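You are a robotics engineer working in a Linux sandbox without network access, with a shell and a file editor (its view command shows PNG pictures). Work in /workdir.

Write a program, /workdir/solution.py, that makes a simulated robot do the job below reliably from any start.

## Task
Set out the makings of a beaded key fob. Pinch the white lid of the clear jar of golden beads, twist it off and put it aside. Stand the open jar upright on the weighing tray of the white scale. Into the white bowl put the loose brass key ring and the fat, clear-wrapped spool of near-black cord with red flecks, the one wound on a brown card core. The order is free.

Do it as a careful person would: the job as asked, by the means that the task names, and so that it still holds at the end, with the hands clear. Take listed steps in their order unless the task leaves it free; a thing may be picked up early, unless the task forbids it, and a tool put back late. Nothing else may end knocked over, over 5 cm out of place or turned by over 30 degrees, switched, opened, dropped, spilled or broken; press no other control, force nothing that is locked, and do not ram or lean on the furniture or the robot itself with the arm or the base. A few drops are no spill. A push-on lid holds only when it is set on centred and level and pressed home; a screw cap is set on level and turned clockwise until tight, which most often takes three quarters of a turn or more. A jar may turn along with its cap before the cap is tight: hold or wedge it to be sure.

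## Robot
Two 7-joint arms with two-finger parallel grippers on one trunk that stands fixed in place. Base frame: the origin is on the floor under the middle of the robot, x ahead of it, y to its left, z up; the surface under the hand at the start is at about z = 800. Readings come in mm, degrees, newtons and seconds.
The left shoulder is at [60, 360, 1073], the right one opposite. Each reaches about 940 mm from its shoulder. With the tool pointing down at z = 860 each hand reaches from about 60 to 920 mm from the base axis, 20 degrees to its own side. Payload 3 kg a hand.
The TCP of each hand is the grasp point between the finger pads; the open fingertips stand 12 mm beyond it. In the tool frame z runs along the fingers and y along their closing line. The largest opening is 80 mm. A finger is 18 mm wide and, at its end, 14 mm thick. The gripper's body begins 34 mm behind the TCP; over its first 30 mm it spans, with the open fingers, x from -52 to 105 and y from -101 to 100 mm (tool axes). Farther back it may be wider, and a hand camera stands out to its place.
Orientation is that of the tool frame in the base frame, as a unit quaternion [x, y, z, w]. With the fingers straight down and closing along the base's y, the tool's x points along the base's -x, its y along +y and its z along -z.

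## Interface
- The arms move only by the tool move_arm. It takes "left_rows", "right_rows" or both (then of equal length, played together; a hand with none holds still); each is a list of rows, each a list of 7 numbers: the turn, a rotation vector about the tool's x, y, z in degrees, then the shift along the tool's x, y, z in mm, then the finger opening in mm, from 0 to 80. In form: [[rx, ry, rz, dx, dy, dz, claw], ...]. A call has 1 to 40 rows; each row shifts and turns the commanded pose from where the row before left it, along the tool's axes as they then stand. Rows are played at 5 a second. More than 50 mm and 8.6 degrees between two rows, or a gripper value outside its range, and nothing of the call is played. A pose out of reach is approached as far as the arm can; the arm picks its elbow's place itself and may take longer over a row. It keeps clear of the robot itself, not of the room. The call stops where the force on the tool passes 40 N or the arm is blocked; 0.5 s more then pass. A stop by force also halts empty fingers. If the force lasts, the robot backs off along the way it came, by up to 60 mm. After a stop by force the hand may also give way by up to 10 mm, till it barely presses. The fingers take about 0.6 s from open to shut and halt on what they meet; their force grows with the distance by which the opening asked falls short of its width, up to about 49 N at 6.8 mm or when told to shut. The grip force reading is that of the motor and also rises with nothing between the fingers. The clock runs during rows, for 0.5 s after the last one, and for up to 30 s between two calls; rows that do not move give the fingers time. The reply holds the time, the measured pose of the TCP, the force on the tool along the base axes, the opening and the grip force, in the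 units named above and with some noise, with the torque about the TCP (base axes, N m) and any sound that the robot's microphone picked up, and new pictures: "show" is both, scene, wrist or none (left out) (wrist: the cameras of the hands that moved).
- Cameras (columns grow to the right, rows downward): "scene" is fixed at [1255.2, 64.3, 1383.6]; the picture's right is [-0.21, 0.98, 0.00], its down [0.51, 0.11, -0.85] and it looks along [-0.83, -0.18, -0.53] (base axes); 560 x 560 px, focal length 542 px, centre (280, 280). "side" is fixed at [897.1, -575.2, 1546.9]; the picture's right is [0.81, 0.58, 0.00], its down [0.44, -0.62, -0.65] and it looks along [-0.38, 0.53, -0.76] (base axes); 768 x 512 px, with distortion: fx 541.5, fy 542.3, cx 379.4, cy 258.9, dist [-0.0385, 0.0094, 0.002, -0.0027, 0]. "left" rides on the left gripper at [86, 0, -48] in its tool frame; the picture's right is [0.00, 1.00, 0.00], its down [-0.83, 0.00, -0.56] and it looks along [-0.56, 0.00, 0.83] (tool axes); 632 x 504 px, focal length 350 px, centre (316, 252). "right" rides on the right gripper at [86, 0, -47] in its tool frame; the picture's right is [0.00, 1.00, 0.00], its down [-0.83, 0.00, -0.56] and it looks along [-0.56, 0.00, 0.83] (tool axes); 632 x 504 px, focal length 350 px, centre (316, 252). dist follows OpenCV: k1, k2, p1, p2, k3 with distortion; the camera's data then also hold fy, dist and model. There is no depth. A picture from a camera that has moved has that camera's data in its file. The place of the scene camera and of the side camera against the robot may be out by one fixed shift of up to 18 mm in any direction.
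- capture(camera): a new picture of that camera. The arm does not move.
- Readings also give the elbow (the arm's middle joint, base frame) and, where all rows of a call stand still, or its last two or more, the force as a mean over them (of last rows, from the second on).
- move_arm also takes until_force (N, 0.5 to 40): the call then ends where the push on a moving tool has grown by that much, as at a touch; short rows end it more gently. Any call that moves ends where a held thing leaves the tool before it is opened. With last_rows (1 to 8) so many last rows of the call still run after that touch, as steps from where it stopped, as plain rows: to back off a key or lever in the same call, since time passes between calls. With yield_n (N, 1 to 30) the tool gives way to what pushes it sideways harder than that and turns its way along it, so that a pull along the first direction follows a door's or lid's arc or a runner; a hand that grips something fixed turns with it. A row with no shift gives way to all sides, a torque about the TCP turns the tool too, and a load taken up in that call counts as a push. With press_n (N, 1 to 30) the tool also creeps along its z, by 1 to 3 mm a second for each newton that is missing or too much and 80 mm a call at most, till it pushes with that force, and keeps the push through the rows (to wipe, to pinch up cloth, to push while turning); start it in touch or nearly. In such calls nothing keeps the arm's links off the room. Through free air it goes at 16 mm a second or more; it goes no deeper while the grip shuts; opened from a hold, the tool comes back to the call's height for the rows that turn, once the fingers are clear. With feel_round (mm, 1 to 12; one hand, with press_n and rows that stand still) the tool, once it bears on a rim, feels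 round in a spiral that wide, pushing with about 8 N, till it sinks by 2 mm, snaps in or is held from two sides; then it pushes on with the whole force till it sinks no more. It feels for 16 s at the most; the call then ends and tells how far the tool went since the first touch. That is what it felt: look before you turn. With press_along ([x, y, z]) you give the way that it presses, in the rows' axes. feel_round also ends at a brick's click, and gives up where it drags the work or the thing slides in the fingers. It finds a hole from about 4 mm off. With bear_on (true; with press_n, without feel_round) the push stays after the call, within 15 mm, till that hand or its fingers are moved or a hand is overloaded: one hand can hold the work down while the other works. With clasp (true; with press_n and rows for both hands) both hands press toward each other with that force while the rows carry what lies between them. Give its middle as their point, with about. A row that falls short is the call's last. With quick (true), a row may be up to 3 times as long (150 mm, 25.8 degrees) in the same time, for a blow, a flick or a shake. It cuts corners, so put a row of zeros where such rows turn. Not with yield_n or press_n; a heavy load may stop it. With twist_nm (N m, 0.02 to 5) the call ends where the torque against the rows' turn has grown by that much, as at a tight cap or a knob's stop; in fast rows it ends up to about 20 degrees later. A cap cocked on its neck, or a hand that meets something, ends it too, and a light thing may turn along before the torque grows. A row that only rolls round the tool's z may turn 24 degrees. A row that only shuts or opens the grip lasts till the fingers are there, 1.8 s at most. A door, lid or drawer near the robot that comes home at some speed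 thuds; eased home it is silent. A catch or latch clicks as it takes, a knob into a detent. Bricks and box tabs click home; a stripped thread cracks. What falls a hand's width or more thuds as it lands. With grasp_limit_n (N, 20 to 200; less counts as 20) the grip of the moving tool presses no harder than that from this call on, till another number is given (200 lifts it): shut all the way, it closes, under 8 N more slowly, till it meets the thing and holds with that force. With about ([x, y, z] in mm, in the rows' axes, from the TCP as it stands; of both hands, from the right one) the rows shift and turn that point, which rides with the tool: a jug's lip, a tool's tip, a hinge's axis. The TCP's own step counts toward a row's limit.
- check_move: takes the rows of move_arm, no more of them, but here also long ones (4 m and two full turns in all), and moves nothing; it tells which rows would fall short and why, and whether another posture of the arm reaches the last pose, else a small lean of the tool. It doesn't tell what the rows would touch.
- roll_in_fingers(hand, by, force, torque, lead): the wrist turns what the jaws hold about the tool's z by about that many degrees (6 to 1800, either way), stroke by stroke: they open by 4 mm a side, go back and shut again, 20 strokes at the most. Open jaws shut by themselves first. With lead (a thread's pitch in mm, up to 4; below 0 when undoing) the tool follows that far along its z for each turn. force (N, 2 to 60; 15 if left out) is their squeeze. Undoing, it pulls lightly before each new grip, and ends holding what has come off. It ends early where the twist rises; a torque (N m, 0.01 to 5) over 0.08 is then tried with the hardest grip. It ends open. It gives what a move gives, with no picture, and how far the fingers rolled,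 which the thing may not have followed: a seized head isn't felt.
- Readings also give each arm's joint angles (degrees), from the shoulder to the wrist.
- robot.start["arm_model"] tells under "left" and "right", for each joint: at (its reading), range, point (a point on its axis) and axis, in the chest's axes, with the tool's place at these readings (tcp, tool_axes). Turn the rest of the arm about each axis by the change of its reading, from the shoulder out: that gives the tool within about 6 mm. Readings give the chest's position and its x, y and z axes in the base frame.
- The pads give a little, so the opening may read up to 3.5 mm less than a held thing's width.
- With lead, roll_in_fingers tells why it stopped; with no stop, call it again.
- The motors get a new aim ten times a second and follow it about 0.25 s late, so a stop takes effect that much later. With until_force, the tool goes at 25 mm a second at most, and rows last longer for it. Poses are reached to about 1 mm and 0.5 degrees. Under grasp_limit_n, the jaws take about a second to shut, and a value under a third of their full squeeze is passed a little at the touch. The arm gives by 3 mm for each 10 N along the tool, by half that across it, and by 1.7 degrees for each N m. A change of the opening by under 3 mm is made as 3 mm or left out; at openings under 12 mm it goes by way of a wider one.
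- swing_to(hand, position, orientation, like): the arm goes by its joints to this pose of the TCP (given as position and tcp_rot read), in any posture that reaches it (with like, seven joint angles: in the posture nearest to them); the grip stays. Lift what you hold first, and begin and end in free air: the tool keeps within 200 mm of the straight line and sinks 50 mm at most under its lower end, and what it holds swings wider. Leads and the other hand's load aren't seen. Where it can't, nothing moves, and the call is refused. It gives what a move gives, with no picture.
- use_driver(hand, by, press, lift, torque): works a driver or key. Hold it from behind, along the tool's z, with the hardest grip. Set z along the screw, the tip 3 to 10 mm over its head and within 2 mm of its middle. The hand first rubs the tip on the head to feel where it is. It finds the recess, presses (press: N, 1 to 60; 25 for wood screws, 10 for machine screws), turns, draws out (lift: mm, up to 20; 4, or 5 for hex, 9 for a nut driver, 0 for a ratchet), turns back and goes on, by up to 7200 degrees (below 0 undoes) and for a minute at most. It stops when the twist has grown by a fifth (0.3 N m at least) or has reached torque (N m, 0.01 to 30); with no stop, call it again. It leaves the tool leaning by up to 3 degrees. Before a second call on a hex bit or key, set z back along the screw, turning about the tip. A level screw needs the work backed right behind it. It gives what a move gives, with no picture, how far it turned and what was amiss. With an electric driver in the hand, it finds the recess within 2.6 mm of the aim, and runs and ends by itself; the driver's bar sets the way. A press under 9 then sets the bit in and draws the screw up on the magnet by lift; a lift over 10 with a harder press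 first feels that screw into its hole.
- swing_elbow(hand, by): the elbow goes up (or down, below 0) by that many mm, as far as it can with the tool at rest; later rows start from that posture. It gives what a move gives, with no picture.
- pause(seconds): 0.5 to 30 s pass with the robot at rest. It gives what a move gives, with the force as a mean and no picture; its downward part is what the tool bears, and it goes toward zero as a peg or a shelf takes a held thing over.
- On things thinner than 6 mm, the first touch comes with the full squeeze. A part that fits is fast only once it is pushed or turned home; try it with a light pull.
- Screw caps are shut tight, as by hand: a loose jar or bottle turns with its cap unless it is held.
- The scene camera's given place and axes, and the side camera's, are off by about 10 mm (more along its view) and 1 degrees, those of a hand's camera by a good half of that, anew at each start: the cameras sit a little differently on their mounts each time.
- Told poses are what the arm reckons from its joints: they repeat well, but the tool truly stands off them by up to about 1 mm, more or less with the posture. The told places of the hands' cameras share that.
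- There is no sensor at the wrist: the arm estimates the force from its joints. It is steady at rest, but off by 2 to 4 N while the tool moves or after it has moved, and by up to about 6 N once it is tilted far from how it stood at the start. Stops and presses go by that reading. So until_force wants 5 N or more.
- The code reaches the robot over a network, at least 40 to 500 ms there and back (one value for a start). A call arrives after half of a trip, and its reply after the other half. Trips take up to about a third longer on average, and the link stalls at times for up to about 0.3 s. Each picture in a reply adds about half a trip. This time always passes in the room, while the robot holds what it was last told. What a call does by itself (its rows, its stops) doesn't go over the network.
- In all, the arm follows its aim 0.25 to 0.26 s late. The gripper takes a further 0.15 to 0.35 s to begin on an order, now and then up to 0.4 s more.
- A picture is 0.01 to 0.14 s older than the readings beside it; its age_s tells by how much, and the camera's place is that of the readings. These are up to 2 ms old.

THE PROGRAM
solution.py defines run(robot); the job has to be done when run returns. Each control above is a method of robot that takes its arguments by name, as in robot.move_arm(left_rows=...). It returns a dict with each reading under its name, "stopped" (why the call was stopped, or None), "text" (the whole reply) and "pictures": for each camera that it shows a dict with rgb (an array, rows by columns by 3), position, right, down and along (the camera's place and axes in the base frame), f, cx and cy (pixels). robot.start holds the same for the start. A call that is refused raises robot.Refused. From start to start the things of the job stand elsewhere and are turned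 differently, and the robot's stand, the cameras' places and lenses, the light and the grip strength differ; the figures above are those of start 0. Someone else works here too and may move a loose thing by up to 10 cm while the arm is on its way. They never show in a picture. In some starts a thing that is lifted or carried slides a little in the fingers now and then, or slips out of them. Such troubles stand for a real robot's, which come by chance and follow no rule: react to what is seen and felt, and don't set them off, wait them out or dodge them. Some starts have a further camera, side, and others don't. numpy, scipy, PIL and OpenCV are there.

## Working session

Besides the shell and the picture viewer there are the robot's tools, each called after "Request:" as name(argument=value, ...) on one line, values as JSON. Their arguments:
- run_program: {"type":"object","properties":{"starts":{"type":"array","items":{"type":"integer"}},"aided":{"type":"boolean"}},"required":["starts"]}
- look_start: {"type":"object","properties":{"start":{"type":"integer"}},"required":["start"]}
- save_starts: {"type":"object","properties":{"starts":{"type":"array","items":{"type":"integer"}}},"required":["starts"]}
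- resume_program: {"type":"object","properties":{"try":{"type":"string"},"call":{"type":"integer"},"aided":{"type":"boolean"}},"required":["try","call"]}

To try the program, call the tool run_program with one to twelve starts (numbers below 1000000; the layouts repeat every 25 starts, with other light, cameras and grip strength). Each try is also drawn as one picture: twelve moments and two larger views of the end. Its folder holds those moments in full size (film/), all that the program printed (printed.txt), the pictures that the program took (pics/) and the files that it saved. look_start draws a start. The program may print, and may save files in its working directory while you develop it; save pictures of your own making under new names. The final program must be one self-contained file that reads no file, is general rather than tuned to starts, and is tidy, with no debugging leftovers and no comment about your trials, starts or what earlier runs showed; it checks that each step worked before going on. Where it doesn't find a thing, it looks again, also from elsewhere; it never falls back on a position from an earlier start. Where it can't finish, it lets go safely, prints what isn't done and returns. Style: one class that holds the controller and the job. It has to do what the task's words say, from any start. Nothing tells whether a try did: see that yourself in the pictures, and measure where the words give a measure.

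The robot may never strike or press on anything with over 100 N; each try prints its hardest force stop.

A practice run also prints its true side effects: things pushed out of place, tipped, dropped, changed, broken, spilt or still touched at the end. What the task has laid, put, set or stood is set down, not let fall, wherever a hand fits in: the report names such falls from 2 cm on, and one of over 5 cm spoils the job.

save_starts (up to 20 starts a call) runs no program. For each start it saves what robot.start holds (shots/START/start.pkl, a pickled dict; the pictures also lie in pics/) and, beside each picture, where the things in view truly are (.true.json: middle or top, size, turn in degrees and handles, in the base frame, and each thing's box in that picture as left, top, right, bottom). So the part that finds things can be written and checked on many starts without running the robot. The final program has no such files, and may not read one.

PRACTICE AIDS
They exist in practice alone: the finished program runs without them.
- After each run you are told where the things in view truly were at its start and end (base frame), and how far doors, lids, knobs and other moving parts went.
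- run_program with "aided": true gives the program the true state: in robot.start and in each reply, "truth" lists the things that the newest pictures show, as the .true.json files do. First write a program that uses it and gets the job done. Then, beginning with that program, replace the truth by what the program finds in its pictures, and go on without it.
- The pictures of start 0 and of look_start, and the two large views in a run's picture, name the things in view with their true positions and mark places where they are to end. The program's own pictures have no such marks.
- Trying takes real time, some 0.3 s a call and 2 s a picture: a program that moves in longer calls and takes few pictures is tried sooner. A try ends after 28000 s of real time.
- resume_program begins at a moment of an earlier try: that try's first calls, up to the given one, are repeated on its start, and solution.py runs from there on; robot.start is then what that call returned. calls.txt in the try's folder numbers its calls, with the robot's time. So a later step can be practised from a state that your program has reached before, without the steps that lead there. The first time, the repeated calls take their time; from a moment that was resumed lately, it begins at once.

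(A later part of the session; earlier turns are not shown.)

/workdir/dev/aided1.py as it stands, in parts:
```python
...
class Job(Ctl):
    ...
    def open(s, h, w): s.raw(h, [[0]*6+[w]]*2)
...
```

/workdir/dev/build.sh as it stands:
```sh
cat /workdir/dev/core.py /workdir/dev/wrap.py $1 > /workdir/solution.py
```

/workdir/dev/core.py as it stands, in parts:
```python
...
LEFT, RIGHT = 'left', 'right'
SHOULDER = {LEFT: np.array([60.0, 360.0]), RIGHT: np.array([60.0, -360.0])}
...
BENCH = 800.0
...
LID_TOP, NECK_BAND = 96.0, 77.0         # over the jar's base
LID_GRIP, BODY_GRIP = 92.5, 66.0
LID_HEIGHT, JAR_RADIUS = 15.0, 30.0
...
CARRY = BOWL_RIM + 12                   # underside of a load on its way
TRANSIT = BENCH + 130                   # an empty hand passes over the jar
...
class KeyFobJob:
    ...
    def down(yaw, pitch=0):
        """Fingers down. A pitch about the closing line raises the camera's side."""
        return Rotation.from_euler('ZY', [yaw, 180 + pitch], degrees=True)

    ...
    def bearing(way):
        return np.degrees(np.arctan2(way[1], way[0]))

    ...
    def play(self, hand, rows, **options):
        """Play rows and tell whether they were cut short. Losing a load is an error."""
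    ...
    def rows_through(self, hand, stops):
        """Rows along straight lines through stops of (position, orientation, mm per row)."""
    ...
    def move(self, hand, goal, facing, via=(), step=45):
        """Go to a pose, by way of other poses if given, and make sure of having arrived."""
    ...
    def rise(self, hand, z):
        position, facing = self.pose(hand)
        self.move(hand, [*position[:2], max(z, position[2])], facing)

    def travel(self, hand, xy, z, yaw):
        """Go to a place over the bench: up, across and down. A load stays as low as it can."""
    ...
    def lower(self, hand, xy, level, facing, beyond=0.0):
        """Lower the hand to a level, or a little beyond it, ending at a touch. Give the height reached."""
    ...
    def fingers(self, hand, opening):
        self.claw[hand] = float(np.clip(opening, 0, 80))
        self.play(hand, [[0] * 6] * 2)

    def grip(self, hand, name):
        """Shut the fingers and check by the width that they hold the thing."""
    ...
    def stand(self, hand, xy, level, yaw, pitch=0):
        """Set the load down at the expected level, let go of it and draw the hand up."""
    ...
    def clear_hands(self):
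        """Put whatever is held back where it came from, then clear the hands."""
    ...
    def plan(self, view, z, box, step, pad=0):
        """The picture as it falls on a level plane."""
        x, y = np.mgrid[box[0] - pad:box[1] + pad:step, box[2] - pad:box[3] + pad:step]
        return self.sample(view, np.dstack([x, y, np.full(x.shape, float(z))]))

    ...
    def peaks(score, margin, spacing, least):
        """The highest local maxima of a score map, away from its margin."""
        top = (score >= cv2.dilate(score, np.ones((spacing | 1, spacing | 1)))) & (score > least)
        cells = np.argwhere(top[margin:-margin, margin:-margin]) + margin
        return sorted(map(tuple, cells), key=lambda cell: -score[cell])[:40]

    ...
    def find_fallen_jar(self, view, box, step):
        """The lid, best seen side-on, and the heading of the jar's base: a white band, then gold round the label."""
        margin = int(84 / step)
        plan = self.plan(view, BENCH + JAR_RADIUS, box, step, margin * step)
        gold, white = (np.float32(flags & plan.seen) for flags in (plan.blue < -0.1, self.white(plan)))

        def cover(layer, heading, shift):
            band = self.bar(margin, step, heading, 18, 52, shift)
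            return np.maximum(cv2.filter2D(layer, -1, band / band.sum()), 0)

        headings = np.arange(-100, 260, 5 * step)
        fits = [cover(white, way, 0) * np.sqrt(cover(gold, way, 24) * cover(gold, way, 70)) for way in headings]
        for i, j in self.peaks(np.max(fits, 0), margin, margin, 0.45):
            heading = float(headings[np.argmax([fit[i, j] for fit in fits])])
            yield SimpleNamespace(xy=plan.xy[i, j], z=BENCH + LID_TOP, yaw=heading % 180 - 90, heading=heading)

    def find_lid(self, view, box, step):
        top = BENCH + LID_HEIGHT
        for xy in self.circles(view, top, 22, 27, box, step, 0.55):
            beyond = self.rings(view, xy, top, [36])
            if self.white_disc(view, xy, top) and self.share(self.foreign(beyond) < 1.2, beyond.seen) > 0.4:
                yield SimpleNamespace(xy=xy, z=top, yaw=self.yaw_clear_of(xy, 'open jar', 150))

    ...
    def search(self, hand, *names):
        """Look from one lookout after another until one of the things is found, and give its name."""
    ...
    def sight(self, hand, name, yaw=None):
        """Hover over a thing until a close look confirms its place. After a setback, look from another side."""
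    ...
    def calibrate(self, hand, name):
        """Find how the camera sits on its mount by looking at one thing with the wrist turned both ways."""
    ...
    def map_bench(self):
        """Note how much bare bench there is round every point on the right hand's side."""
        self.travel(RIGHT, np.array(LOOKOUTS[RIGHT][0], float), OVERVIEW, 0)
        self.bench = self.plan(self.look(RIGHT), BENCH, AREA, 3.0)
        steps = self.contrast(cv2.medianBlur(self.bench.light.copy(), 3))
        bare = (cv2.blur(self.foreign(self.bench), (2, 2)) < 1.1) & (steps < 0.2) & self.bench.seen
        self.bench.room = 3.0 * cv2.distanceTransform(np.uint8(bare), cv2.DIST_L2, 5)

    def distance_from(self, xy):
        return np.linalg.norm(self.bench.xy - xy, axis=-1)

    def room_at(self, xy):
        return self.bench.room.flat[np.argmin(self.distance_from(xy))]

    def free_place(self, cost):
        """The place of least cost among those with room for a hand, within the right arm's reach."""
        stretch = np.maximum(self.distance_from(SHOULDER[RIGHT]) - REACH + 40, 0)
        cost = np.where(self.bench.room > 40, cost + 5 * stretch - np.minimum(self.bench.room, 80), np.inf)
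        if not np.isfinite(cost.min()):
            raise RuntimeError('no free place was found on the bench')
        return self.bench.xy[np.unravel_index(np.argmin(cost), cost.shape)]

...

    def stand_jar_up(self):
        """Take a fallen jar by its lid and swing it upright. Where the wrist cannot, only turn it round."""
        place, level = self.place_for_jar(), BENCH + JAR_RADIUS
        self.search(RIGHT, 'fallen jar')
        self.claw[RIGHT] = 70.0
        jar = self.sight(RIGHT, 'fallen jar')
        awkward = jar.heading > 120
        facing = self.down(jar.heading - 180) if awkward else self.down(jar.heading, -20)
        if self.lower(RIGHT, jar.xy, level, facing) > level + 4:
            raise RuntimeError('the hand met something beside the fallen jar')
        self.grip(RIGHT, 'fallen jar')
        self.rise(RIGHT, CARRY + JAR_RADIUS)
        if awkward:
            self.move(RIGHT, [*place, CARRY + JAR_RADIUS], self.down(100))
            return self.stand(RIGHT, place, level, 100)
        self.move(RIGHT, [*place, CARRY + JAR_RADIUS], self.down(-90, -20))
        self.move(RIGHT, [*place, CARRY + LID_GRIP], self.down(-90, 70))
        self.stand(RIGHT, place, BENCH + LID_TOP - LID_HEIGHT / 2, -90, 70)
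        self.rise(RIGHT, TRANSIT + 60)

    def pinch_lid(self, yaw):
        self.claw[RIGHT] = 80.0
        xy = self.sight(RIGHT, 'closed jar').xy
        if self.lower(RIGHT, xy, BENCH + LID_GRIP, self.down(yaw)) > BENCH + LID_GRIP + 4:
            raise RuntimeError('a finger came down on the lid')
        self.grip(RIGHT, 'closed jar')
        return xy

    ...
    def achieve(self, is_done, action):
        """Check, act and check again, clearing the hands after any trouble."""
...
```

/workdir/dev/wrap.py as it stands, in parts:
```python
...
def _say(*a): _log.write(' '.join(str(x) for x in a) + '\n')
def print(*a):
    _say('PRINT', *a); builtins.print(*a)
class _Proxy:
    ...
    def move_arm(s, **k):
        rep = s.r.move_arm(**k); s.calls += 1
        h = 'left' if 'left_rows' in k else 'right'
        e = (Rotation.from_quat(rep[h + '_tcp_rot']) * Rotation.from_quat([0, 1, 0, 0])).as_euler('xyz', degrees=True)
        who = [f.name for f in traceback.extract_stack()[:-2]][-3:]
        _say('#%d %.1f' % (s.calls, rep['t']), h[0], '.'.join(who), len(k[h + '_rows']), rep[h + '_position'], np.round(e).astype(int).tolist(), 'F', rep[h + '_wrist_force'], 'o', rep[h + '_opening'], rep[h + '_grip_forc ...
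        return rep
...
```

Request:
resume_program(try="037_start154", call=65)

```text
start 154: the program ran to its end; ended at 96 s after 2 calls; force stops 0; side effects: bead jar tipped; picture: runs/038_start154/film.png
truly, at the start (base frame, mm): bead jar middle [604.0, -166.0, 846.0], turned 13.0 degrees; wrapped red and teal spool middle [661.0, -331.0, 818.0], turned -90.0 degrees; bead bowl top [631.0, 4.0, 807.0], turned 37.0 degrees; brass key ring middle [610.0, -90.0, 802.0], turned -53.0 degrees; bench scale pan top [628.0, 190.0, 818.0], turned -90.0 degrees; bead jar lid middle [604.0, -166.0, 889.0], turned 13.0 degrees; bench scale tare button middle [524.0, 135.0, 819.0], slid to -0.0 (shut 0.0, open 2.0); bench scale middle [610.0, 190.0, 809.0], turned -90.0 degrees; navy twin pack middle [812.0, -260.0, 814.0], turned -93.0 degrees; bead bowl middle [631.0, 4.0, 823.0], turned 37.0 degrees; jade blue cord spool middle [853.0, -141.0, 922.0], turned -90.0 degrees; slate twin pack middle [820.0, -214.0, 814.0], turned -110.0 degrees; whale-fall blue cord spool middle [853.0, -111.0, 922.0], turned -90.0 degrees; kraft sample tray middle [870.0, -120.0, 944.0], turned -90.0 degrees; moonlight blue cord spool middle [882.0, -112.0, 956.0], turned -90.0 degrees; prussian blue cord spool middle [853.0, -82.0, 922.0], turned -90.0 degrees
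truly, at the end (base frame, mm): bead jar middle [530.0, -14.0, 830.0], turned 4.0 degrees; wrapped red and teal spool middle [661.0, -331.0, 818.0], turned -90.0 degrees; bead bowl top [645.0, 2.0, 807.0], turned 41.0 degrees; brass key ring middle [610.0, -90.0, 802.0], turned -53.0 degrees; bench scale pan top [628.0, 190.0, 818.0], turned -90.0 degrees; bead jar lid middle [526.0, 29.0, 830.0], turned 4.0 degrees; bench scale tare button middle [524.0, 135.0, 819.0], slid to -0.0 (shut 0.0, open 2.0); bead bowl middle [645.0, 2.0, 823.0], turned 41.0 degrees; bench scale middle [610.0, 190.0, 809.0], turned -90.0 degrees; wrapped lilac spool middle [777.0, 91.0, 814.0], turned 174.0 degrees; wrapped coral spool middle [788.0, 136.0, 814.0], turned 72.0 degrees; wrapped dusky rose spool middle [799.0, -42.0, 815.0], turned -17.0 degrees; iceland blue cord spool middle [853.0, -52.0, 922.0], turned -90.0 degrees; clear pack of orange cord middle [837.0, 64.0, 815.0], turned -90.0 degrees; prussian blue cord spool middle [853.0, -82.0, 922.0], turned -90.0 degrees; whale-fall blue cord spool middle [853.0, -111.0, 922.0], turned -90.0 degrees
truly, parts that move: bench scale tare button slides from 0 (shut) to 2 (open) mm: -0 at the start, -0 to -0 on the way, -0 at the end; mailing box lid turns from 0 (shut) to 115 (open) degrees: -0 at the start, -0 to -0 on the way, -0 at the end
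```

```bash
cd /workdir; cut -c1-1500 runs/038_start154/log.txt
```

```text
taken
{'at': [2.6, -8.99, -0.03, 125.97, -0.01, 62.99, 2.61], 'range': [[-164.0, 164.0], [-99.0, 99.0], [-164.0, 164.0], [6.0, 174.0], [-164.0, 164.0], [-33.0, 179.0], [-209.0, 119.0]], 'point': [[60.0, -360.0, 0.0], [60.0, -360.0, 0.0], [10.7, -362.2, 312.1], [92.1, -358.6, 325.0], [471.3, -341.5, 224.3], [471.3, -341.5, 224.3], [559.3, -337.5, 117.4]], 'axis': [[0.0, 0.0, 1.0], [-0.0454, 0.999, 0.0], [-0.1561, -0.0071, 0.9877], [-0.045, 0.999, 0.0001], [0.8903, 0.0401, -0.4537], [-0.045, 0.999, 0.0], [0.0006, 0.0, -1.0]], 'slides': [False, False, False, False, False, False, False], 'tcp': [559.4, -337.5, 17.4], 'tool_axes': [[-1.0, 0.0005, -0.0006], [0.0005, 1.0, 0.0], [0.0006, 0.0, -1.0]]}
every row is in reach
#1 95.7 r <module>.run._main 13 [528.8, 37.0, 955.7] [0, -20, -85] F [-0.2, 1.3, 1.1] o 69.4 0.1 
t: 95.7
left_position: [439.8, 459.7, 1129.7]
left_tcp_rot: [0.001, 1.0, 0.0, 0.001]
left_wrist_force: [-1.3, -0.8, -0.5]
left_wrist_torque: [0.05, -0.17, 0.08]
left_opening: 80.0
left_grip_force: 0.0
left_joint angles: [4.3, -31.1, -16.2, 139.3, -8.8, 70.9, -6.9]
left_elbow: [-32.9, 389.9, 1385.0]
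right_position: [528.8, 37.0, 955.7]
right_tcp_rot: [0.667, 0.724, -0.118, 0.131]
right_wrist_force: [-0.2, 1.3, 1.1]
right_wrist_torque: [0.07, 0.02, -0.09]
right_opening: 69.4
right_grip_force: 0.1
right_joint angles: [100.9, 55.8, -73.7, 97.8, 35.7, 76.0, 104.7]
right_elbow: [85.9, -76.0, 1231.1]
right joints allow a turn about the tool's z of: [20.0, -340.0]
chest position: [0.2, 0.1, 1072.8]
chest axes: [[1.0, 0.0001, -0.0002], [-0.0001, 1.0, 0.0001], [0.0002, -0.0001, 1.0]]
```

```bash
cd /workdir; python3 - <<'E'
s=open('dev/wrap.py').read()
s=s.replace("(rep['stopped'] or '')[:90])","(rep['stopped'] or '')[:90], 'J', np.round(rep[h + '_joint angles']).astype(int).tolist(), [l[:260] for l in rep['text'].split('\\n') if not l.startswith(('t:', 'left_', 'right_', 'chest', 'left joints', 'right joints'))])")
open('dev/wrap.py','w').write(s)
E
cat > dev/x3.py <<'E'

ATTEMPTS = 3
E
sh dev/build.sh /workdir/dev/x3.py
```

```text
(no output)
```

Request:
resume_program(try="036_start154", call=20)

```text
start 154: the program ran to its end; ended at 279 s after 133 calls; force stops 0; side effects: none; picture: runs/039_start154/film.png
truly, at the start (base frame, mm): bead jar middle [604.0, -166.0, 846.0], turned 13.0 degrees; wrapped red and teal spool middle [661.0, -331.0, 818.0], turned -90.0 degrees; bead bowl top [631.0, 4.0, 807.0], turned 37.0 degrees; brass key ring middle [610.0, -90.0, 802.0], turned -53.0 degrees; bench scale pan top [628.0, 190.0, 818.0], turned -90.0 degrees; bead jar lid middle [604.0, -166.0, 889.0], turned 13.0 degrees; bench scale tare button middle [524.0, 135.0, 819.0], slid to -0.0 (shut 0.0, open 2.0); bench scale middle [610.0, 190.0, 809.0], turned -90.0 degrees; navy twin pack middle [812.0, -260.0, 814.0], turned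 -93.0 degrees; bead bowl middle [631.0, 4.0, 823.0], turned 37.0 degrees; jade blue cord spool middle [853.0, -141.0, 922.0], turned -90.0 degrees; slate twin pack middle [820.0, -214.0, 814.0], turned -110.0 degrees; whale-fall blue cord spool middle [853.0, -111.0, 922.0], turned -90.0 degrees; kraft sample tray middle [870.0, -120.0, 944.0], turned -90.0 degrees; moonlight blue cord spool middle [882.0, -112.0, 956.0], turned -90.0 degrees; prussian blue cord spool middle [853.0, -82.0, 922.0], turned -90.0 degrees
truly, at the end (base frame, mm): bead jar middle [630.0, 188.0, 864.0], turned -93.0 degrees; wrapped red and teal spool middle [639.0, 11.0, 840.0], turned -97.0 degrees; bead bowl top [650.0, 0.0, 807.0], turned 38.0 degrees; brass key ring middle [649.0, 1.0, 809.0], turned -120.0 degrees; bench scale pan top [628.0, 190.0, 818.0], turned -90.0 degrees; order card middle [570.0, 620.0, 800.0], turned -94.0 degrees; bead jar lid middle [559.0, -277.0, 807.0], turned 94.0 degrees; bench scale middle [610.0, 190.0, 809.0], turned -90.0 degrees
truly, parts that move: bench scale tare button slides from 0 (shut) to 2 (open) mm: -0 at the start, -0 to -0 on the way, -0 at the end; mailing box lid turns from 0 (shut) to 115 (open) degrees: -0 at the start, -0 to -0 on the way, -0 at the end
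Done: the lid twisted off and put aside
Done: the open jar on the scale
Done: the key ring in the bowl
Done: the spool in the bowl
```

```bash
cd /workdir; grep -v "closed jar'\] -> None" runs/039_start154/log.txt | grep -v "look r" | cut -c1-330 | sed -n 9,36p; grep -o "\['[^]]*\]$" runs/039_start154/log.txt | sort | uniq -c | sort -rn | head
```

```text
      free_place [] -> [ 558. -170.] 
#15 45.2 r search.travel.move 4 [520.6, -229.3, 1130.3] [0, 0, 0] F [-0.9, 0.8, 0.3] o 79.4 0.1  J [17, -14, -1, 125, 0, 69, 16] []
      spot ['right', 'fallen jar'] -> {'xy': [528.0, 42.0], 'z': 896.0, 'yaw': 10.0, 'heading': -80.0} 
#17 49.1 r sight.travel.move 8 [527.8, 40.7, 957.8] [0, 0, 10] F [0.7, 0.1, 1.0] o 69.4 0.0  J [30, 19, 12, 111, -5, 50, 34] []
      spot ['right', 'fallen jar'] -> {'xy': [530.0, 22.0], 'z': 896.0, 'yaw': 5.0, 'heading': -85.0} 
#19 50.9 r sight.travel.move 1 [529.0, 22.4, 955.8] [0, 0, 5] F [-0.2, 0.6, 1.4] o 69.4 0.1  J [29, 18, 11, 113, -4, 50, 37] []
      spot ['right', 'fallen jar'] -> {'xy': [529.0, 24.0], 'z': 896.0, 'yaw': 5.0, 'heading': -85.0} 
#21 55.0 r stand_jar_up.lower.move 12 [529.7, 23.9, 955.5] [0, -20, -85] F [0.0, 0.9, 0.1] o 69.4 0.0  J [87, 35, -51, 102, 11, 67, 118] []
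#22 61.7 r put_lid_aside.stand_jar_up.lower 27 [529.6, 25.1, 829.4] [0, -20, -85] F [-0.9, 0.7, 0.3] o 69.4 0.1  J [88, 51, -51, 102, 27, 58, 112] []
#23 63.5 r stand_jar_up.grip.fingers 2 [529.6, 25.2, 829.6] [0, -20, -85] F [0.0, 0.5, 0.3] o 49.3 40.6  J [88, 52, -51, 102, 26, 58, 112] []
#24 64.7 r stand_jar_up.rise.move 3 [529.4, 23.9, 887.4] [0, -20, -85] F [-0.8, 1.0, -0.4] o 49.3 40.0  J [92, 47, -56, 103, 24, 62, 112] []
#25 66.9 r put_lid_aside.stand_jar_up.move 8 [557.2, -169.6, 886.9] [0, -20, -90] F [1.4, 1.2, -0.8] o 49.3 39.7  J [89, 39, -65, 124, 22, 50, 101] []
#26 70.6 r put_lid_aside.stand_jar_up.move 15 [558.9, -171.0, 951.5] [-1, 70, -91] F [-1.8, 1.7, -0.9] o 49.3 40.1  J [45, 20, -45, 130, 88, 84, 36] []
#27 76.6 r stand_jar_up.stand.lower 28 [557.9, -170.1, 883.0] [0, 70, -90] F [-2.5, 1.3, -0.5] o 49.3 39.7 stopped in row 27 (right hand): the force on the tool changed by as much as was asked; the J [42, 31, -41, 128, 94, 88, 29] ["stopped in row 27 (right hand): the force on the tool changed by as much as was asked; the comman
#28 77.9 r stand.release.fingers 2 [557.9, -170.0, 883.0] [0, 70, -90] F [-2.6, 1.5, -0.4] o 71.4 0.1  J [42, 31, -41, 128, 94, 88, 29] []
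#29 78.9 r stand.rise.move 2 [557.2, -170.1, 942.6] [0, 70, -90] F [-2.3, 1.2, -0.9] o 71.4 0.0  J [44, 21, -44, 130, 89, 84, 35] []
#30 79.8 r stand_jar_up.rise.move 2 [557.5, -169.9, 990.3] [0, 70, -90] F [-2.5, 2.0, 0.0] o 71.4 0.1  J [45, 14, -45, 131, 84, 81, 40] []
#31 83.2 r map_bench.travel.move 14 [520.5, -229.5, 1130.1] [0, 0, 0] F [-0.9, -0.1, -0.3] o 71.4 0.0  J [56, -18, -36, 125, -11, 70, 25] []
      spot ['right', 'closed jar'] -> {'xy': [553.56, -172.4], 'z': 896.0, 'yaw': 0.0} 
      spot ['right', 'spool'] -> {'xy': [668.12, -340.61], 'z': 868.0, 'yaw': -10.0, 'upright': False, 'merit': 2.01} 
      spot ['right', 'bowl'] -> {'xy': [647.97, 0.12], 'z': 846.0, 'yaw': 0.0} 
#33 85.4 r sight.travel.move 5 [554.0, -172.9, 955.7] [0, 0, 40] F [0.1, 0.7, 0.0] o 71.4 0.0  J [60, 7, -39, 130, 6, 45, -24] []
      spot ['right', 'closed jar'] -> {'xy': [557.42, -175.25], 'z': 896.0, 'yaw': 0.0} 
#35 88.1 r sight.travel.move 10 [557.5, -175.0, 955.9] [0, 0, -41] F [0.1, -0.7, 1.0] o 71.4 0.0  J [68, 9, -48, 130, 9, 45, 54] []
      spot ['right', 'closed jar'] -> {'xy': [551.5, -169.32], 'z': 896.0, 'yaw': 0.0} 
#37 90.0 r sight.travel.move 6 [557.7, -169.0, 956.5] [0, 0, 1] F [-1.4, 0.8, 1.0] o 71.4 0.1  J [62, 8, -42, 129, 8, 45, 14] []
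      spot ['right', 'closed jar'] -> {'xy': [557.95, -168.84], 'z': 896.0, 'yaw': 0.0} 
      free_place [] -> [531. -59.] 
```

```bash
cd /workdir/dev; python3 - <<'E'
s=open('core.py').read()
old=s[s.index("        headings = np.arange(-100, 260, 5 * step)"):s.index('    def find_lid')]
new='''        headings = np.arange(0, 360, 5 * step)
        fits = [cover(white, way, 0) * np.sqrt(cover(gold, way, 24) * cover(gold, way, 70)) for way in headings]
        for i, j in self.peaks(np.max(fits, 0), margin, margin, 0.45):
            xy, heading = plan.xy[i, j], float(headings[np.argmax([fit[i, j] for fit in fits])])
            outward = self.bearing(xy - SHOULDER[RIGHT])
            turn = (heading - outward + 100) % 360 - 100
            yield SimpleNamespace(xy=xy, z=BENCH + LID_TOP, yaw=outward + turn % 180 - 90, heading=heading,
                                  awkward=turn > 120)

'''
s=s.replace(old,new)
old=s[s.index("    def stand_jar_up"):s.index('    def pinch_lid')]
new='''    def stand_jar_up(self):
        """Take a fallen jar by its lid and swing it upright. Where the wrist cannot, only turn it round."""
        place = self.free_place(0.3 * self.distance_from(SHOULDER[RIGHT] + [520, 160]))
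        level, over = BENCH + JAR_RADIUS, [*place, CARRY + JAR_RADIUS]
        self.search(RIGHT, 'fallen jar')
        self.claw[RIGHT] = 70.0
        jar = self.sight(RIGHT, 'fallen jar')
        yaw, pitch = (jar.heading - 180, 0) if jar.awkward else (jar.heading, -20)
        if self.lower(RIGHT, jar.xy, level, self.down(yaw, pitch)) > level + 4:
            raise RuntimeError('the hand did not get down to the fallen jar')
        self.grip(RIGHT, 'fallen jar')
        self.rise(RIGHT, over[2])
        self.move(RIGHT, over, self.down(0, pitch))
        if jar.awkward:
            self.move(RIGHT, over, self.down(130))
            return self.stand(RIGHT, place, level, 130)
        self.move(RIGHT, [*place, CARRY + LID_GRIP], self.down(-90, 70), [(over, self.down(-90, pitch))])
        self.stand(RIGHT, place, BENCH + LID_TOP - LID_HEIGHT / 2, -90, 70)
        self.rise(RIGHT, TRANSIT + 60)

'''
s=s.replace(old,new)
open('core.py','w').write(s)
E
cat > x4.py <<'E'

def _main(J):
    """practice only: knock the closed jar over toward free bench, then only do the lid step"""
    J.clear_hands(); J.map_bench(); J.search(RIGHT, 'closed jar'); J.calibrate(RIGHT, 'closed jar')
    xy = J.sight(RIGHT, 'closed jar').xy
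    rng = np.random.default_rng(int(abs(xy[0] * 977 + xy[1] * 131)))
    ways = [np.array([np.cos(a), np.sin(a)]) for a in rng.uniform(0, 2 * np.pi, 40)]
    way = next((w for w in ways if min(J.room_at(xy + f * w) for f in (105, 130)) > 35 and (xy + 130 * w)[0] > 520), ways[0])
    _say('PUSH', xy, J.bearing(way))
    yaw = (J.bearing(way) + 90) % 180 - 90
    J.travel(RIGHT, xy - 55 * way, BENCH + 150, yaw); J.fingers(RIGHT, 0)
    J.move(RIGHT, [*(xy - 55 * way), BENCH + 92], J.down(yaw))
    J.play(RIGHT, J.rows_through(RIGHT, [([*(xy + 40 * way), BENCH + 92], J.down(yaw), 14)]))
    J.clear_hands()
    _say('BEGIN')
    print('lid step:', J.achieve(J.lid_is_aside, J.put_lid_aside))
    J.clear_hands()
E
cd ..; sh dev/build.sh /workdir/dev/x4.py; awk 'length>120' dev/core.py
```

```text
(no output)
```

Request:
run_program(starts=[146,148,149,150,151,152,153,145], aided=true)

```text
start 146: the program ran to its end; ended at 124 s after 57 calls; force stops 0; side effects: none; picture: runs/040_start146/film.png
truly, at the start (base frame, mm): bead jar middle [617.0, -213.0, 846.0], turned 174.0 degrees; wrapped red and teal spool middle [711.0, -281.0, 818.0], turned -90.0 degrees; bead bowl top [626.0, 73.0, 807.0], turned 72.0 degrees; brass key ring middle [610.0, -48.0, 802.0], turned -158.0 degrees; bench scale pan top [678.0, 240.0, 818.0], turned -90.0 degrees; bead jar lid middle [617.0, -213.0, 889.0], turned 174.0 degrees; bench scale tare button middle [574.0, 185.0, 819.0], slid to -0.0 (shut 0.0, open 2.0); bead bowl middle [626.0, 73.0, 823.0], turned 72.0 degrees; bench scale middle [660.0, 240.0, 809.0], turned -90.0 degrees; wrapped lilac spool middle [827.0, 141.0, 814.0], turned 174.0 degrees; wrapped coral spool middle [838.0,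 186.0, 814.0], turned 72.0 degrees; iceland blue cord spool middle [903.0, -2.0, 922.0], turned -90.0 degrees; sea blue cord spool middle [932.0, -3.0, 956.0], turned -90.0 degrees; prussian blue cord spool middle [903.0, -32.0, 922.0], turned -90.0 degrees; wave blue cord spool middle [932.0, -32.0, 956.0], turned -90.0 degrees; wrapped dusky rose spool middle [849.0, 8.0, 815.0], turned -17.0 degrees
truly, at the end (base frame, mm): bead jar middle [610.0, -138.0, 846.0], turned 61.0 degrees; wrapped red and teal spool middle [711.0, -281.0, 818.0], turned -90.0 degrees; bead bowl top [626.0, 73.0, 807.0], turned 72.0 degrees; brass key ring middle [610.0, -48.0, 802.0], turned -158.0 degrees; bench scale pan top [678.0, 240.0, 818.0], turned -90.0 degrees; bead jar lid middle [615.0, -411.0, 807.0], turned -80.0 degrees; order card middle [620.0, 670.0, 800.0], turned -94.0 degrees; bench scale tare button middle [574.0, 185.0, 819.0], slid to -0.0 (shut 0.0, open 2.0); bench scale middle [660.0, 240.0, 809.0], turned -90.0 degrees
truly, parts that move: bench scale tare button slides from 0 (shut) to 2 (open) mm: -0 at the start, -0 to -0 on the way, -0 at the end; mailing box lid turns from 0 (shut) to 115 (open) degrees: -0 at the start, -0 to -0 on the way, -0 at the end
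lid step: True

start 148: the program ran to its end; ended at 124 s after 59 calls; force stops 0; side effects: none; picture: runs/040_start148/film.png
truly, at the start (base frame, mm): bead jar middle [578.0, -354.0, 846.0], turned 7.0 degrees; wrapped red and teal spool middle [711.0, -281.0, 818.0], turned -90.0 degrees; bead bowl top [693.0, 77.0, 807.0], turned 0.0 degrees; brass key ring middle [666.0, -30.0, 802.0], turned -164.0 degrees; bench scale pan top [678.0, 240.0, 818.0], turned -90.0 degrees; bead jar lid middle [578.0, -354.0, 889.0], turned 7.0 degrees; bench scale tare button middle [574.0, 185.0, 819.0], slid to -0.0 (shut 0.0, open 2.0); bead bowl middle [693.0, 77.0, 823.0], turned 0.0 degrees; bench scale middle [660.0, 240.0, 809.0], turned -90.0 degrees; wrapped lilac spool middle [827.0, 141.0, 814.0], turned 174.0 degrees; iceland blue cord spool middle [903.0, -2.0, 922.0], turned -90.0 degrees; sea blue cord spool middle [932.0, -3.0, 956.0], turned -90.0 degrees; wrapped coral spool middle [838.0, 186.0, 814.0], turned 72.0 degrees; prussian blue cord spool middle [903.0, -32.0, 922.0], turned -90.0 degrees; wave blue cord spool middle [932.0, -32.0, 956.0], turned -90.0 degrees
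truly, at the end (base frame, mm): bead jar middle [620.0, -121.0, 846.0], turned -101.0 degrees; wrapped red and teal spool middle [711.0, -281.0, 818.0], turned -90.0 degrees; bead bowl top [693.0, 77.0, 807.0], turned 0.0 degrees; brass key ring middle [666.0, -30.0, 802.0], turned -164.0 degrees; bench scale pan top [678.0, 240.0, 818.0], turned -90.0 degrees; order card middle [620.0, 670.0, 800.0], turned -94.0 degrees; bench scale tare button middle [574.0, 185.0, 819.0], slid to -0.0 (shut 0.0, open 2.0); bead jar lid middle [735.0, -411.0, 807.0], turned 112.0 degrees; bench scale middle [660.0, 240.0, 809.0], turned -90.0 degrees
truly, parts that move: bench scale tare button slides from 0 (shut) to 2 (open) mm: -0 at the start, -0 to -0 on the way, -0 at the end; mailing box lid turns from 0 (shut) to 115 (open) degrees: -0 at the start, -0 to -0 on the way, -0 at the end; printer power switch turns from -12 (shut) to 12 (open) degrees: -12 at the start, -12 to -12 on the way, -12 at the end
lid step: True

start 149: the program ran to its end; ended at 174 s after 93 calls; force stops 0; side effects: none; picture: runs/040_start149/film.png
truly, at the start (base frame, mm): bead jar middle [604.0, -269.0, 846.0], turned 140.0 degrees; wrapped red and teal spool middle [711.0, -281.0, 818.0], turned -90.0 degrees; bead bowl top [672.0, 48.0, 807.0], turned 167.0 degrees; brass key ring middle [663.0, -31.0, 802.0], turned 98.0 degrees; bench scale pan top [678.0, 240.0, 818.0], turned -90.0 degrees; bead jar lid middle [604.0, -269.0, 889.0], turned 140.0 degrees; bench scale tare button middle [574.0, 185.0, 819.0], slid to -0.0 (shut 0.0, open 2.0); bead bowl middle [672.0, 48.0, 823.0], turned 167.0 degrees; bench scale middle [660.0, 240.0, 809.0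], turned -90.0 degrees; wrapped lilac spool middle [827.0, 142.0, 814.0], turned 174.0 degrees; iceland blue cord spool middle [903.0, -2.0, 922.0], turned -90.0 degrees; sea blue cord spool middle [932.0, -3.0, 956.0], turned -90.0 degrees; wrapped coral spool middle [838.0, 186.0, 814.0], turned 72.0 degrees; prussian blue cord spool middle [903.0, -32.0, 922.0], turned -90.0 degrees; wave blue cord spool middle [932.0, -32.0, 956.0], turned -90.0 degrees; whale-fall blue cord spool middle [903.0, -61.0, 922.0], turned -90.0 degrees
truly, at the end (base frame, mm): bead jar middle [618.0, -111.0, 846.0], turned 27.0 degrees; wrapped red and teal spool middle [776.0, -361.0, 818.0], turned 130.0 degrees; bead bowl top [672.0, 48.0, 807.0], turned 167.0 degrees; brass key ring middle [663.0, -31.0, 802.0], turned 98.0 degrees; bench scale pan top [678.0, 240.0, 818.0], turned -90.0 degrees; bead jar lid middle [614.0, -334.0, 807.0], turned -112.0 degrees; order card middle [620.0, 670.0, 800.0], turned -94.0 degrees; bench scale tare button middle [574.0, 185.0, 819.0], slid to -0.0 (shut 0.0, open 2.0); bench scale middle [660.0, 240.0, 809.0], turned -90.0 degrees
truly, parts that move: bench scale tare button slides from 0 (shut) to 2 (open) mm: -0 at the start, -0 to -0 on the way, -0 at the end; mailing box lid turns from 0 (shut) to 115 (open) degrees: -0 at the start, -0 to -0 on the way, -0 at the end
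Trouble: the closed jar slipped out of the fingers.
Trouble: the closed jar slipped out of the fingers.
Trouble: the closed jar slipped out of the fingers.
lid step: True

start 150: the program ran to its end; ended at 145 s after 62 calls; force stops 0; side effects: none; picture: runs/040_start150/film.png
truly, at the start (base frame, mm): bead jar middle [607.0, -393.0, 846.0], turned -58.0 degrees; wrapped red and teal spool middle [711.0, -331.0, 818.0], turned -90.0 degrees; bead bowl top [692.0, 10.0, 807.0], turned -104.0 degrees; brass key ring middle [543.0, -74.0, 802.0], turned 144.0 degrees; bench scale pan top [678.0, 190.0, 818.0], turned -90.0 degrees; bead jar lid middle [607.0, -393.0, 889.0], turned -58.0 degrees; bench scale tare button middle [574.0, 135.0, 819.0], slid to -0.0 (shut 0.0, open 2.0); bead bowl middle [692.0, 10.0, 823.0], turned -104.0 degrees; bench scale middle [660.0, 190.0, 809.0], turned -90.0 degrees
truly, at the end (base frame, mm): bead jar middle [640.0, -104.0, 846.0], turned -163.0 degrees; wrapped red and teal spool middle [711.0, -331.0, 818.0], turned -90.0 degrees; bead bowl top [692.0, 10.0, 807.0], turned -104.0 degrees; brass key ring middle [543.0, -74.0, 802.0], turned 144.0 degrees; bench scale pan top [678.0, 190.0, 818.0], turned -90.0 degrees; order card middle [620.0, 620.0, 800.0], turned -94.0 degrees
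truly, parts that move: bench scale tare button slides from 0 (shut) to 2 (open) mm: -0 at the start, -0 to -0 on the way, -0 at the end; mailing box lid turns from 0 (shut) to 115 (open) degrees: -0 at the start, -0 to -0 on the way, -0 at the end
lid step: True

start 151: the program ran to its end; ended at 127 s after 59 calls; force stops 0; side effects: none; picture: runs/040_start151/film.png
truly, at the start (base frame, mm): bead jar middle [690.0, -250.0, 846.0], turned -15.0 degrees; wrapped red and teal spool middle [661.0, -331.0, 818.0], turned -90.0 degrees; bead bowl top [576.0, 15.0, 807.0], turned -150.0 degrees; brass key ring middle [513.0, -88.0, 802.0], turned 175.0 degrees; bench scale pan top [628.0, 190.0, 818.0], turned -90.0 degrees; bench scale tare button middle [524.0, 135.0, 819.0], slid to -0.0 (shut 0.0, open 2.0); bench scale middle [610.0, 190.0, 809.0], turned -90.0 degrees; bead bowl middle [576.0, 15.0, 823.0], turned -150.0 degrees; bead jar lid middle [690.0, -250.0, 889.0], turned -15.0 degrees; wrapped lilac spool middle [777.0, 92.0, 814.0], turned 174.0 degrees; wrapped coral spool middle [788.0, 136.0, 814.0], turned 72.0 degrees; sea blue cord spool middle [882.0, -53.0, 956.0], turned -90.0 degrees; iceland blue cord spool middle [853.0, -52.0, 922.0], turned -90.0 degrees; wave blue cord spool middle [882.0, -82.0, 956.0], turned -90.0 degrees; prussian blue cord spool middle [853.0, -82.0, 922.0], turned -90.0 degrees; wrapped ivory spool middle [804.0, 244.0, 814.0], turned 46.0 degrees
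truly, at the end (base frame, mm): bead jar middle [652.0, -86.0, 846.0], turned -123.0 degrees; wrapped red and teal spool middle [661.0, -331.0, 818.0], turned -90.0 degrees; bead bowl top [576.0, 15.0, 807.0], turned -150.0 degrees; brass key ring middle [513.0, -88.0, 802.0], turned 175.0 degrees; bench scale pan top [628.0, 190.0, 818.0], turned -90.0 degrees; order card middle [570.0, 620.0, 800.0], turned -94.0 degrees; bead jar lid middle [563.0, -286.0, 807.0], turned 87.0 degrees
truly, parts that move: bench scale tare button slides from 0 (shut) to 2 (open) mm: -0 at the start, -0 to -0 on the way, -0 at the end
lid step: True

start 152: the program ran to its end; ended at 165 s after 73 calls; force stops 0; side effects: none; picture: runs/040_start152/film.png
truly, at the start (base frame, mm): bead jar middle [636.0, -361.0, 846.0], turned 100.0 degrees; wrapped red and teal spool middle [761.0, -331.0, 818.0], turned -90.0 degrees; bead bowl top [655.0, 18.0, 807.0], turned 176.0 degrees; brass key ring middle [643.0, -92.0, 802.0], turned -29.0 degrees; bench scale pan top [728.0, 190.0, 818.0], turned -90.0 degrees; bead jar lid middle [636.0, -361.0, 889.0], turned 100.0 degrees; bench scale tare button middle [624.0, 135.0, 819.0], slid to -0.0 (shut 0.0, open 2.0); bead bowl middle [655.0, 18.0, 823.0], turned 176.0 degrees; bench scale middle [710.0, 190.0, 809.0], turned -90.0 degrees
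truly, at the end (base frame, mm): bead jar middle [625.0, -149.0, 846.0], turned -18.0 degrees; wrapped red and teal spool middle [761.0, -331.0, 818.0], turned -90.0 degrees; bead bowl top [655.0, 18.0, 807.0], turned 176.0 degrees; brass key ring middle [643.0, -92.0, 802.0], turned -29.0 degrees; bench scale pan top [728.0, 190.0, 818.0], turned -90.0 degrees; bead jar lid middle [661.0, -429.0, 807.0], turned -154.0 degrees
truly, parts that move: bench scale tare button slides from 0 (shut) to 2 (open) mm: -0 at the start, -0 to -0 on the way, -0 at the end; mailing box lid turns from 0 (shut) to 115 (open) degrees: -0 at the start, -0 to -0 on the way, -0 at the end
Trouble: the closed jar slipped out of the fingers.
lid step: True

start 153: the program ran to its end; ended at 132 s after 58 calls; force stops 0; side effects: none; picture: runs/040_start153/film.png
truly, at the start (base frame, mm): bead jar middle [616.0, -234.0, 846.0], turned 105.0 degrees; wrapped red and teal spool middle [661.0, -331.0, 818.0], turned -90.0 degrees; bead bowl top [562.0, 0.0, 807.0], turned -68.0 degrees; brass key ring middle [590.0, -111.0, 802.0], turned 96.0 degrees; bench scale pan top [628.0, 190.0, 818.0], turned -90.0 degrees; bead jar lid middle [616.0, -234.0, 889.0], turned 105.0 degrees; bench scale tare button middle [524.0, 135.0, 819.0], slid to -0.0 (shut 0.0, open 2.0); bench scale middle [610.0, 190.0, 809.0], turned -90.0 degrees; bead bowl middle [562.0, 0.0, 823.0], turned -68.0 degrees; jade blue cord spool middle [853.0, -141.0, 922.0], turned -90.0 degrees; navy twin pack middle [812.0, -260.0, 814.0], turned -93.0 degrees; whale-fall blue cord spool middle [853.0, -111.0, 922.0], turned -90.0 degrees; kraft sample tray middle [870.0, -120.0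, 944.0], turned -90.0 degrees; moonlight blue cord spool middle [882.0, -112.0, 956.0], turned -90.0 degrees; slate twin pack middle [820.0, -214.0, 814.0], turned -110.0 degrees; prussian blue cord spool middle [853.0, -82.0, 922.0], turned -90.0 degrees
truly, at the end (base frame, mm): bead jar middle [557.0, -189.0, 846.0], turned -7.0 degrees; wrapped red and teal spool middle [660.0, -344.0, 825.0], turned -93.0 degrees; bead bowl top [562.0, 0.0, 807.0], turned -68.0 degrees; brass key ring middle [590.0, -111.0, 802.0], turned 96.0 degrees; bench scale pan top [628.0, 190.0, 818.0], turned -90.0 degrees
truly, parts that move: bench scale tare button slides from 0 (shut) to 2 (open) mm: -0 at the start, -0 to -0 on the way, -0 at the end
lid step: True

start 145: the program ran to its end; ended at 120 s after 60 calls; force stops 0; side effects: none; picture: runs/040_start145/film.png
truly, at the start (base frame, mm): bead jar middle [727.0, -8.0, 846.0], turned -93.0 degrees; wrapped red and teal spool middle [661.0, -281.0, 818.0], turned -90.0 degrees; bead bowl top [594.0, 47.0, 807.0], turned -52.0 degrees; brass key ring middle [527.0, -60.0, 802.0], turned 47.0 degrees; bench scale pan top [628.0, 240.0, 818.0], turned -90.0 degrees; bead jar lid middle [727.0, -8.0, 889.0], turned -93.0 degrees; bench scale tare button middle [524.0, 185.0, 819.0], slid to -0.0 (shut 0.0, open 2.0); jade blue cord spool middle [853.0, -91.0, 922.0], turned -90.0 degrees; bench scale middle [610.0, 240.0, 809.0], turned -90.0 degrees; whale-fall blue cord spool middle [853.0, -61.0, 922.0], turned -90.0 degrees; navy twin pack middle [812.0, -210.0, 814.0], turned -93.0 degrees; kraft sample tray middle [870.0, -70.0, 944.0], turned -90.0 degrees; moonlight blue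 cord spool middle [882.0, -62.0, 956.0], turned -90.0 degrees; slate twin pack middle [820.0, -164.0, 814.0], turned -110.0 degrees; prussian blue cord spool middle [853.0, -32.0, 922.0], turned -90.0 degrees; wave blue cord spool middle [882.0, -32.0, 956.0], turned -90.0 degrees
truly, at the end (base frame, mm): bead jar middle [567.0, -141.0, 846.0], turned 153.0 degrees; wrapped red and teal spool middle [661.0, -281.0, 818.0], turned -90.0 degrees; bead bowl top [594.0, 47.0, 807.0], turned -52.0 degrees; brass key ring middle [527.0, -60.0, 802.0], turned 47.0 degrees; bench scale pan top [628.0, 240.0, 818.0], turned -90.0 degrees; bead jar lid middle [565.0, -345.0, 807.0], turned 11.0 degrees; order card middle [570.0, 670.0, 800.0], turned -94.0 degrees; bench scale middle [610.0, 240.0, 809.0], turned -90.0 degrees; bench scale tare button middle [524.0, 185.0, 819.0], slid to -0.0 (shut 0.0, open 2.0); sponge middle [570.0, -750.0, 816.0]
truly, parts that move: bench scale tare button slides from 0 (shut) to 2 (open) mm: -0 at the start, -0 to -0 on the way, -0 at the end; mailing box lid turns from 0 (shut) to 115 (open) degrees: -0 at the start, -0 to -0 on the way, -0 at the end
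lid step: True
```

```bash
cd /workdir; for d in runs/040_*; do echo == $d; grep -E "PUSH|fallen jar|PRINT" $d/log.txt | cut -c1-200; done; echo; sed -n '/BEGIN/,$p' runs/040_start153/log.txt | grep -v "look r" | cut -c1-190 | tail -32
```

```text
== runs/040_start145
PUSH [725.785  -7.999] -113.63018859597331
PRINT lid step: True
== runs/040_start146
PUSH [ 617.278 -213.279] -100.81345088601425
PRINT lid step: True
== runs/040_start148
PUSH [ 577.547 -353.426] -80.99330111255053
PRINT lid step: True
== runs/040_start149
PUSH [ 602.606 -268.819] 24.24794131277542
PRINT Trouble: the closed jar slipped out of the fingers.
PRINT Trouble: the closed jar slipped out of the fingers.
PRINT Trouble: the closed jar slipped out of the fingers.
PRINT lid step: True
== runs/040_start150
PUSH [ 606.514 -394.724] -85.22454903209318
PRINT lid step: True
== runs/040_start151
PUSH [ 689.438 -249.258] 146.95606049008802
PRINT lid step: True
== runs/040_start152
PUSH [ 635.69 -362.39] 102.3429236111263
PRINT Trouble: the closed jar slipped out of the fingers.
PRINT lid step: True
== runs/040_start153
PUSH [ 615.63  -234.267] -110.85155134019766
PRINT lid step: True

#29 49.9 r put_lid_aside.loosen_lid.move 5 [555.2, -188.0, 950.4] [0, 0, 0] F [-0.5, 0.5, -0.5] o 49.7 39.4  J [-2, 6, 22, 131, -3, 44, 22] []
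#30 52.7 r put_lid_aside.loosen_lid.move 9 [555.0, -230.9, 972.0] [36, -19, 24] F [-0.8, 1.2, -0.9] o 49.7 39.2  J [-14, 3, 18, 134, 52, 53, -62] []
#31 56.7 l put_lid_aside.loosen_lid.move 16 [554.4, -134.6, 966.6] [0, -50, -90] F [-1.7, -0.1, 2.8] o 80.0 0.0  J [55, 26, -16, 108, 83, 42, -112] []
#32 58.8 l put_lid_aside.loosen_lid.move 7 [554.9, -187.8, 919.7] [0, -50, -90] F [-2.4, 0.3, 3.0] o 80.0 0.2  J [55, 36, -13, 99, 86, 39, -113] []
#33 60.9 l loosen_lid.grip.fingers 2 [555.2, -187.2, 919.5] [0, -50, -90] F [0.4, -0.2, 3.1] o 57.5 39.8  J [55, 36, -13, 99, 87, 38, -112] []
#34 65.7 r achieve.put_lid_aside.loosen_lid 20 [554.9, -231.5, 973.0] [-36, -19, 156] F [0.1, 1.6, -0.7] o 49.7 39.6  J [-15, 3, 19, 134, 52, 53, -182] []
#35 67.4 l loosen_lid.release.fingers 2 [554.8, -187.3, 919.4] [0, -50, -90] F [-2.9, -1.1, 2.5] o 79.7 0.1  J [55, 36, -13, 99, 86, 39, -112] []
#36 68.8 l put_lid_aside.loosen_lid.move 3 [554.6, -103.8, 989.6] [0, -50, -90] F [-1.2, -1.5, 2.9] o 79.7 0.1  J [52, 20, -16, 112, 80, 42, -112] []
#37 72.4 l park.travel.move 14 [440.8, 460.1, 1131.0] [0, 0, 0] F [-1.2, 0.8, -0.9] o 79.7 0.0  J [4, -31, -16, 139, -9, 71, -7] []
#38 78.6 r put_lid_aside.loosen_lid.move 27 [555.1, -187.4, 923.1] [0, 0, 1] F [0.3, 1.3, -0.5] o 49.6 39.8  J [-6, 9, 25, 132, -6, 40, 23] []
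#39 82.5 r loosen_lid.stand.lower 21 [555.0, -187.9, 893.5] [0, 0, 0] F [0.4, 1.7, 0.4] o 49.6 39.7 stopped in row 16 (right hand): the force on the tool changed by as much as was asked; the
#40 84.1 r stand.release.fingers 2 [555.0, -187.9, 893.5] [0, 0, 0] F [0.4, 1.7, 0.7] o 71.6 0.1  J [-5, 13, 24, 132, -9, 36, 26] []
#41 85.3 r stand.rise.move 2 [554.4, -188.1, 954.0] [0, 0, 0] F [-0.1, 1.7, -0.3] o 71.6 0.0  J [-6, 6, 25, 131, -4, 44, 22] []
      spot ['right', 'closed jar'] -> {'xy': [555.17, -188.21], 'z': 896.0, 'yaw': 0.0} 
#43 91.7 r pinch_lid.lower.move 14 [554.9, -188.6, 953.9] [0, 0, -110] F [-0.4, 1.0, 0.4] o 79.6 0.2  J [100, 44, -86, 127, 52, 62, 94] []
#44 95.2 r unscrew_lid.pinch_lid.lower 14 [555.4, -188.2, 891.4] [0, 0, -110] F [-0.3, 1.6, 1.3] o 79.6 0.1  J [93, 46, -76, 128, 57, 56, 91] []
#45 97.3 r pinch_lid.grip.fingers 2 [555.3, -188.1, 891.4] [0, 0, -110] F [-0.1, 1.6, 1.4] o 50.1 40.6  J [93, 46, -76, 128, 57, 56, 91] []
#46 105.7 r achieve.put_lid_aside.unscrew_lid 38 [557.5, -187.6, 893.2] [0, 0, 142] F [-1.6, 1.0, 25.1] o 50.1 39.7  J [50, 14, -30, 132, 12, 36, -132] []
#47 106.8 r put_lid_aside.unscrew_lid.move 2 [552.7, -188.8, 925.4] [0, 0, 142] F [-0.5, 0.5, -1.3] o 50.1 39.5  J [51, 9, -31, 132, 7, 40, -128] []
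#48 107.8 r put_lid_aside.unscrew_lid.move 1 [555.8, -188.0, 937.8] [0, 0, 142] F [-0.6, 0.9, -0.3] o 50.1 40.4  J [50, 8, -31, 132, 7, 41, -128] []
      spot ['right', 'open jar'] -> {'xy': [556.19, -188.09], 'z': 877.0, 'yaw': -20.0} 
      free_place [] -> [ 702. -113.] 
#50 115.4 r put_lid_aside.carry_lid.move 31 [702.6, -113.8, 870.6] [0, 0, 0] F [-0.9, 0.6, 1.2] o 50.1 40.6  J [58, 50, -47, 92, 41, 57, -2] []
#51 120.5 r carry_lid.stand.lower 27 [701.9, -112.6, 812.9] [0, 0, 0] F [-0.7, 2.0, -0.2] o 50.1 39.3 stopped in row 22 (right hand): the force on the tool changed by as much as was asked; t
#52 122.1 r stand.release.fingers 2 [701.9, -112.5, 812.9] [0, 0, 0] F [-1.1, 1.8, -0.1] o 71.1 0.0  J [56, 55, -44, 91, 45, 53, -3] []
#53 123.2 r stand.rise.move 2 [701.7, -113.0, 872.8] [0, 0, 0] F [-0.5, 1.6, -1.2] o 71.1 0.0  J [58, 49, -46, 92, 41, 57, -1] []
#54 125.4 r search.travel.move 7 [649.5, -30.6, 1130.0] [0, 0, 0] F [-1.2, 1.7, -0.8] o 71.1 0.0  J [71, 33, -57, 79, 27, 82, 14] []
      spot ['right', 'lid'] -> {'xy': [706.04, -111.81], 'z': 815.0, 'yaw': 0.0} 
PRINT lid step: True
#56 127.0 l clear_hands.release.fingers 2 [440.5, 460.0, 1130.9] [0, 0, 0] F [0.9, 1.2, 2.0] o 79.7 0.2  J [4, -31, -16, 139, -9, 71, -7] []
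#57 128.6 r clear_hands.release.fingers 2 [649.5, -30.3, 1129.9] [0, 0, 0] F [-0.9, 1.2, -0.5] o 80.0 0.0  J [70, 33, -57, 79, 27, 82, 14] []
#58 131.8 r park.travel.move 12 [437.9, -479.7, 1130.3] [0, 0, 0] F [0.2, 1.5, 0.6] o 80.0 0.0  J [51, -54, -52, 136, -39, 86, 18] []
```

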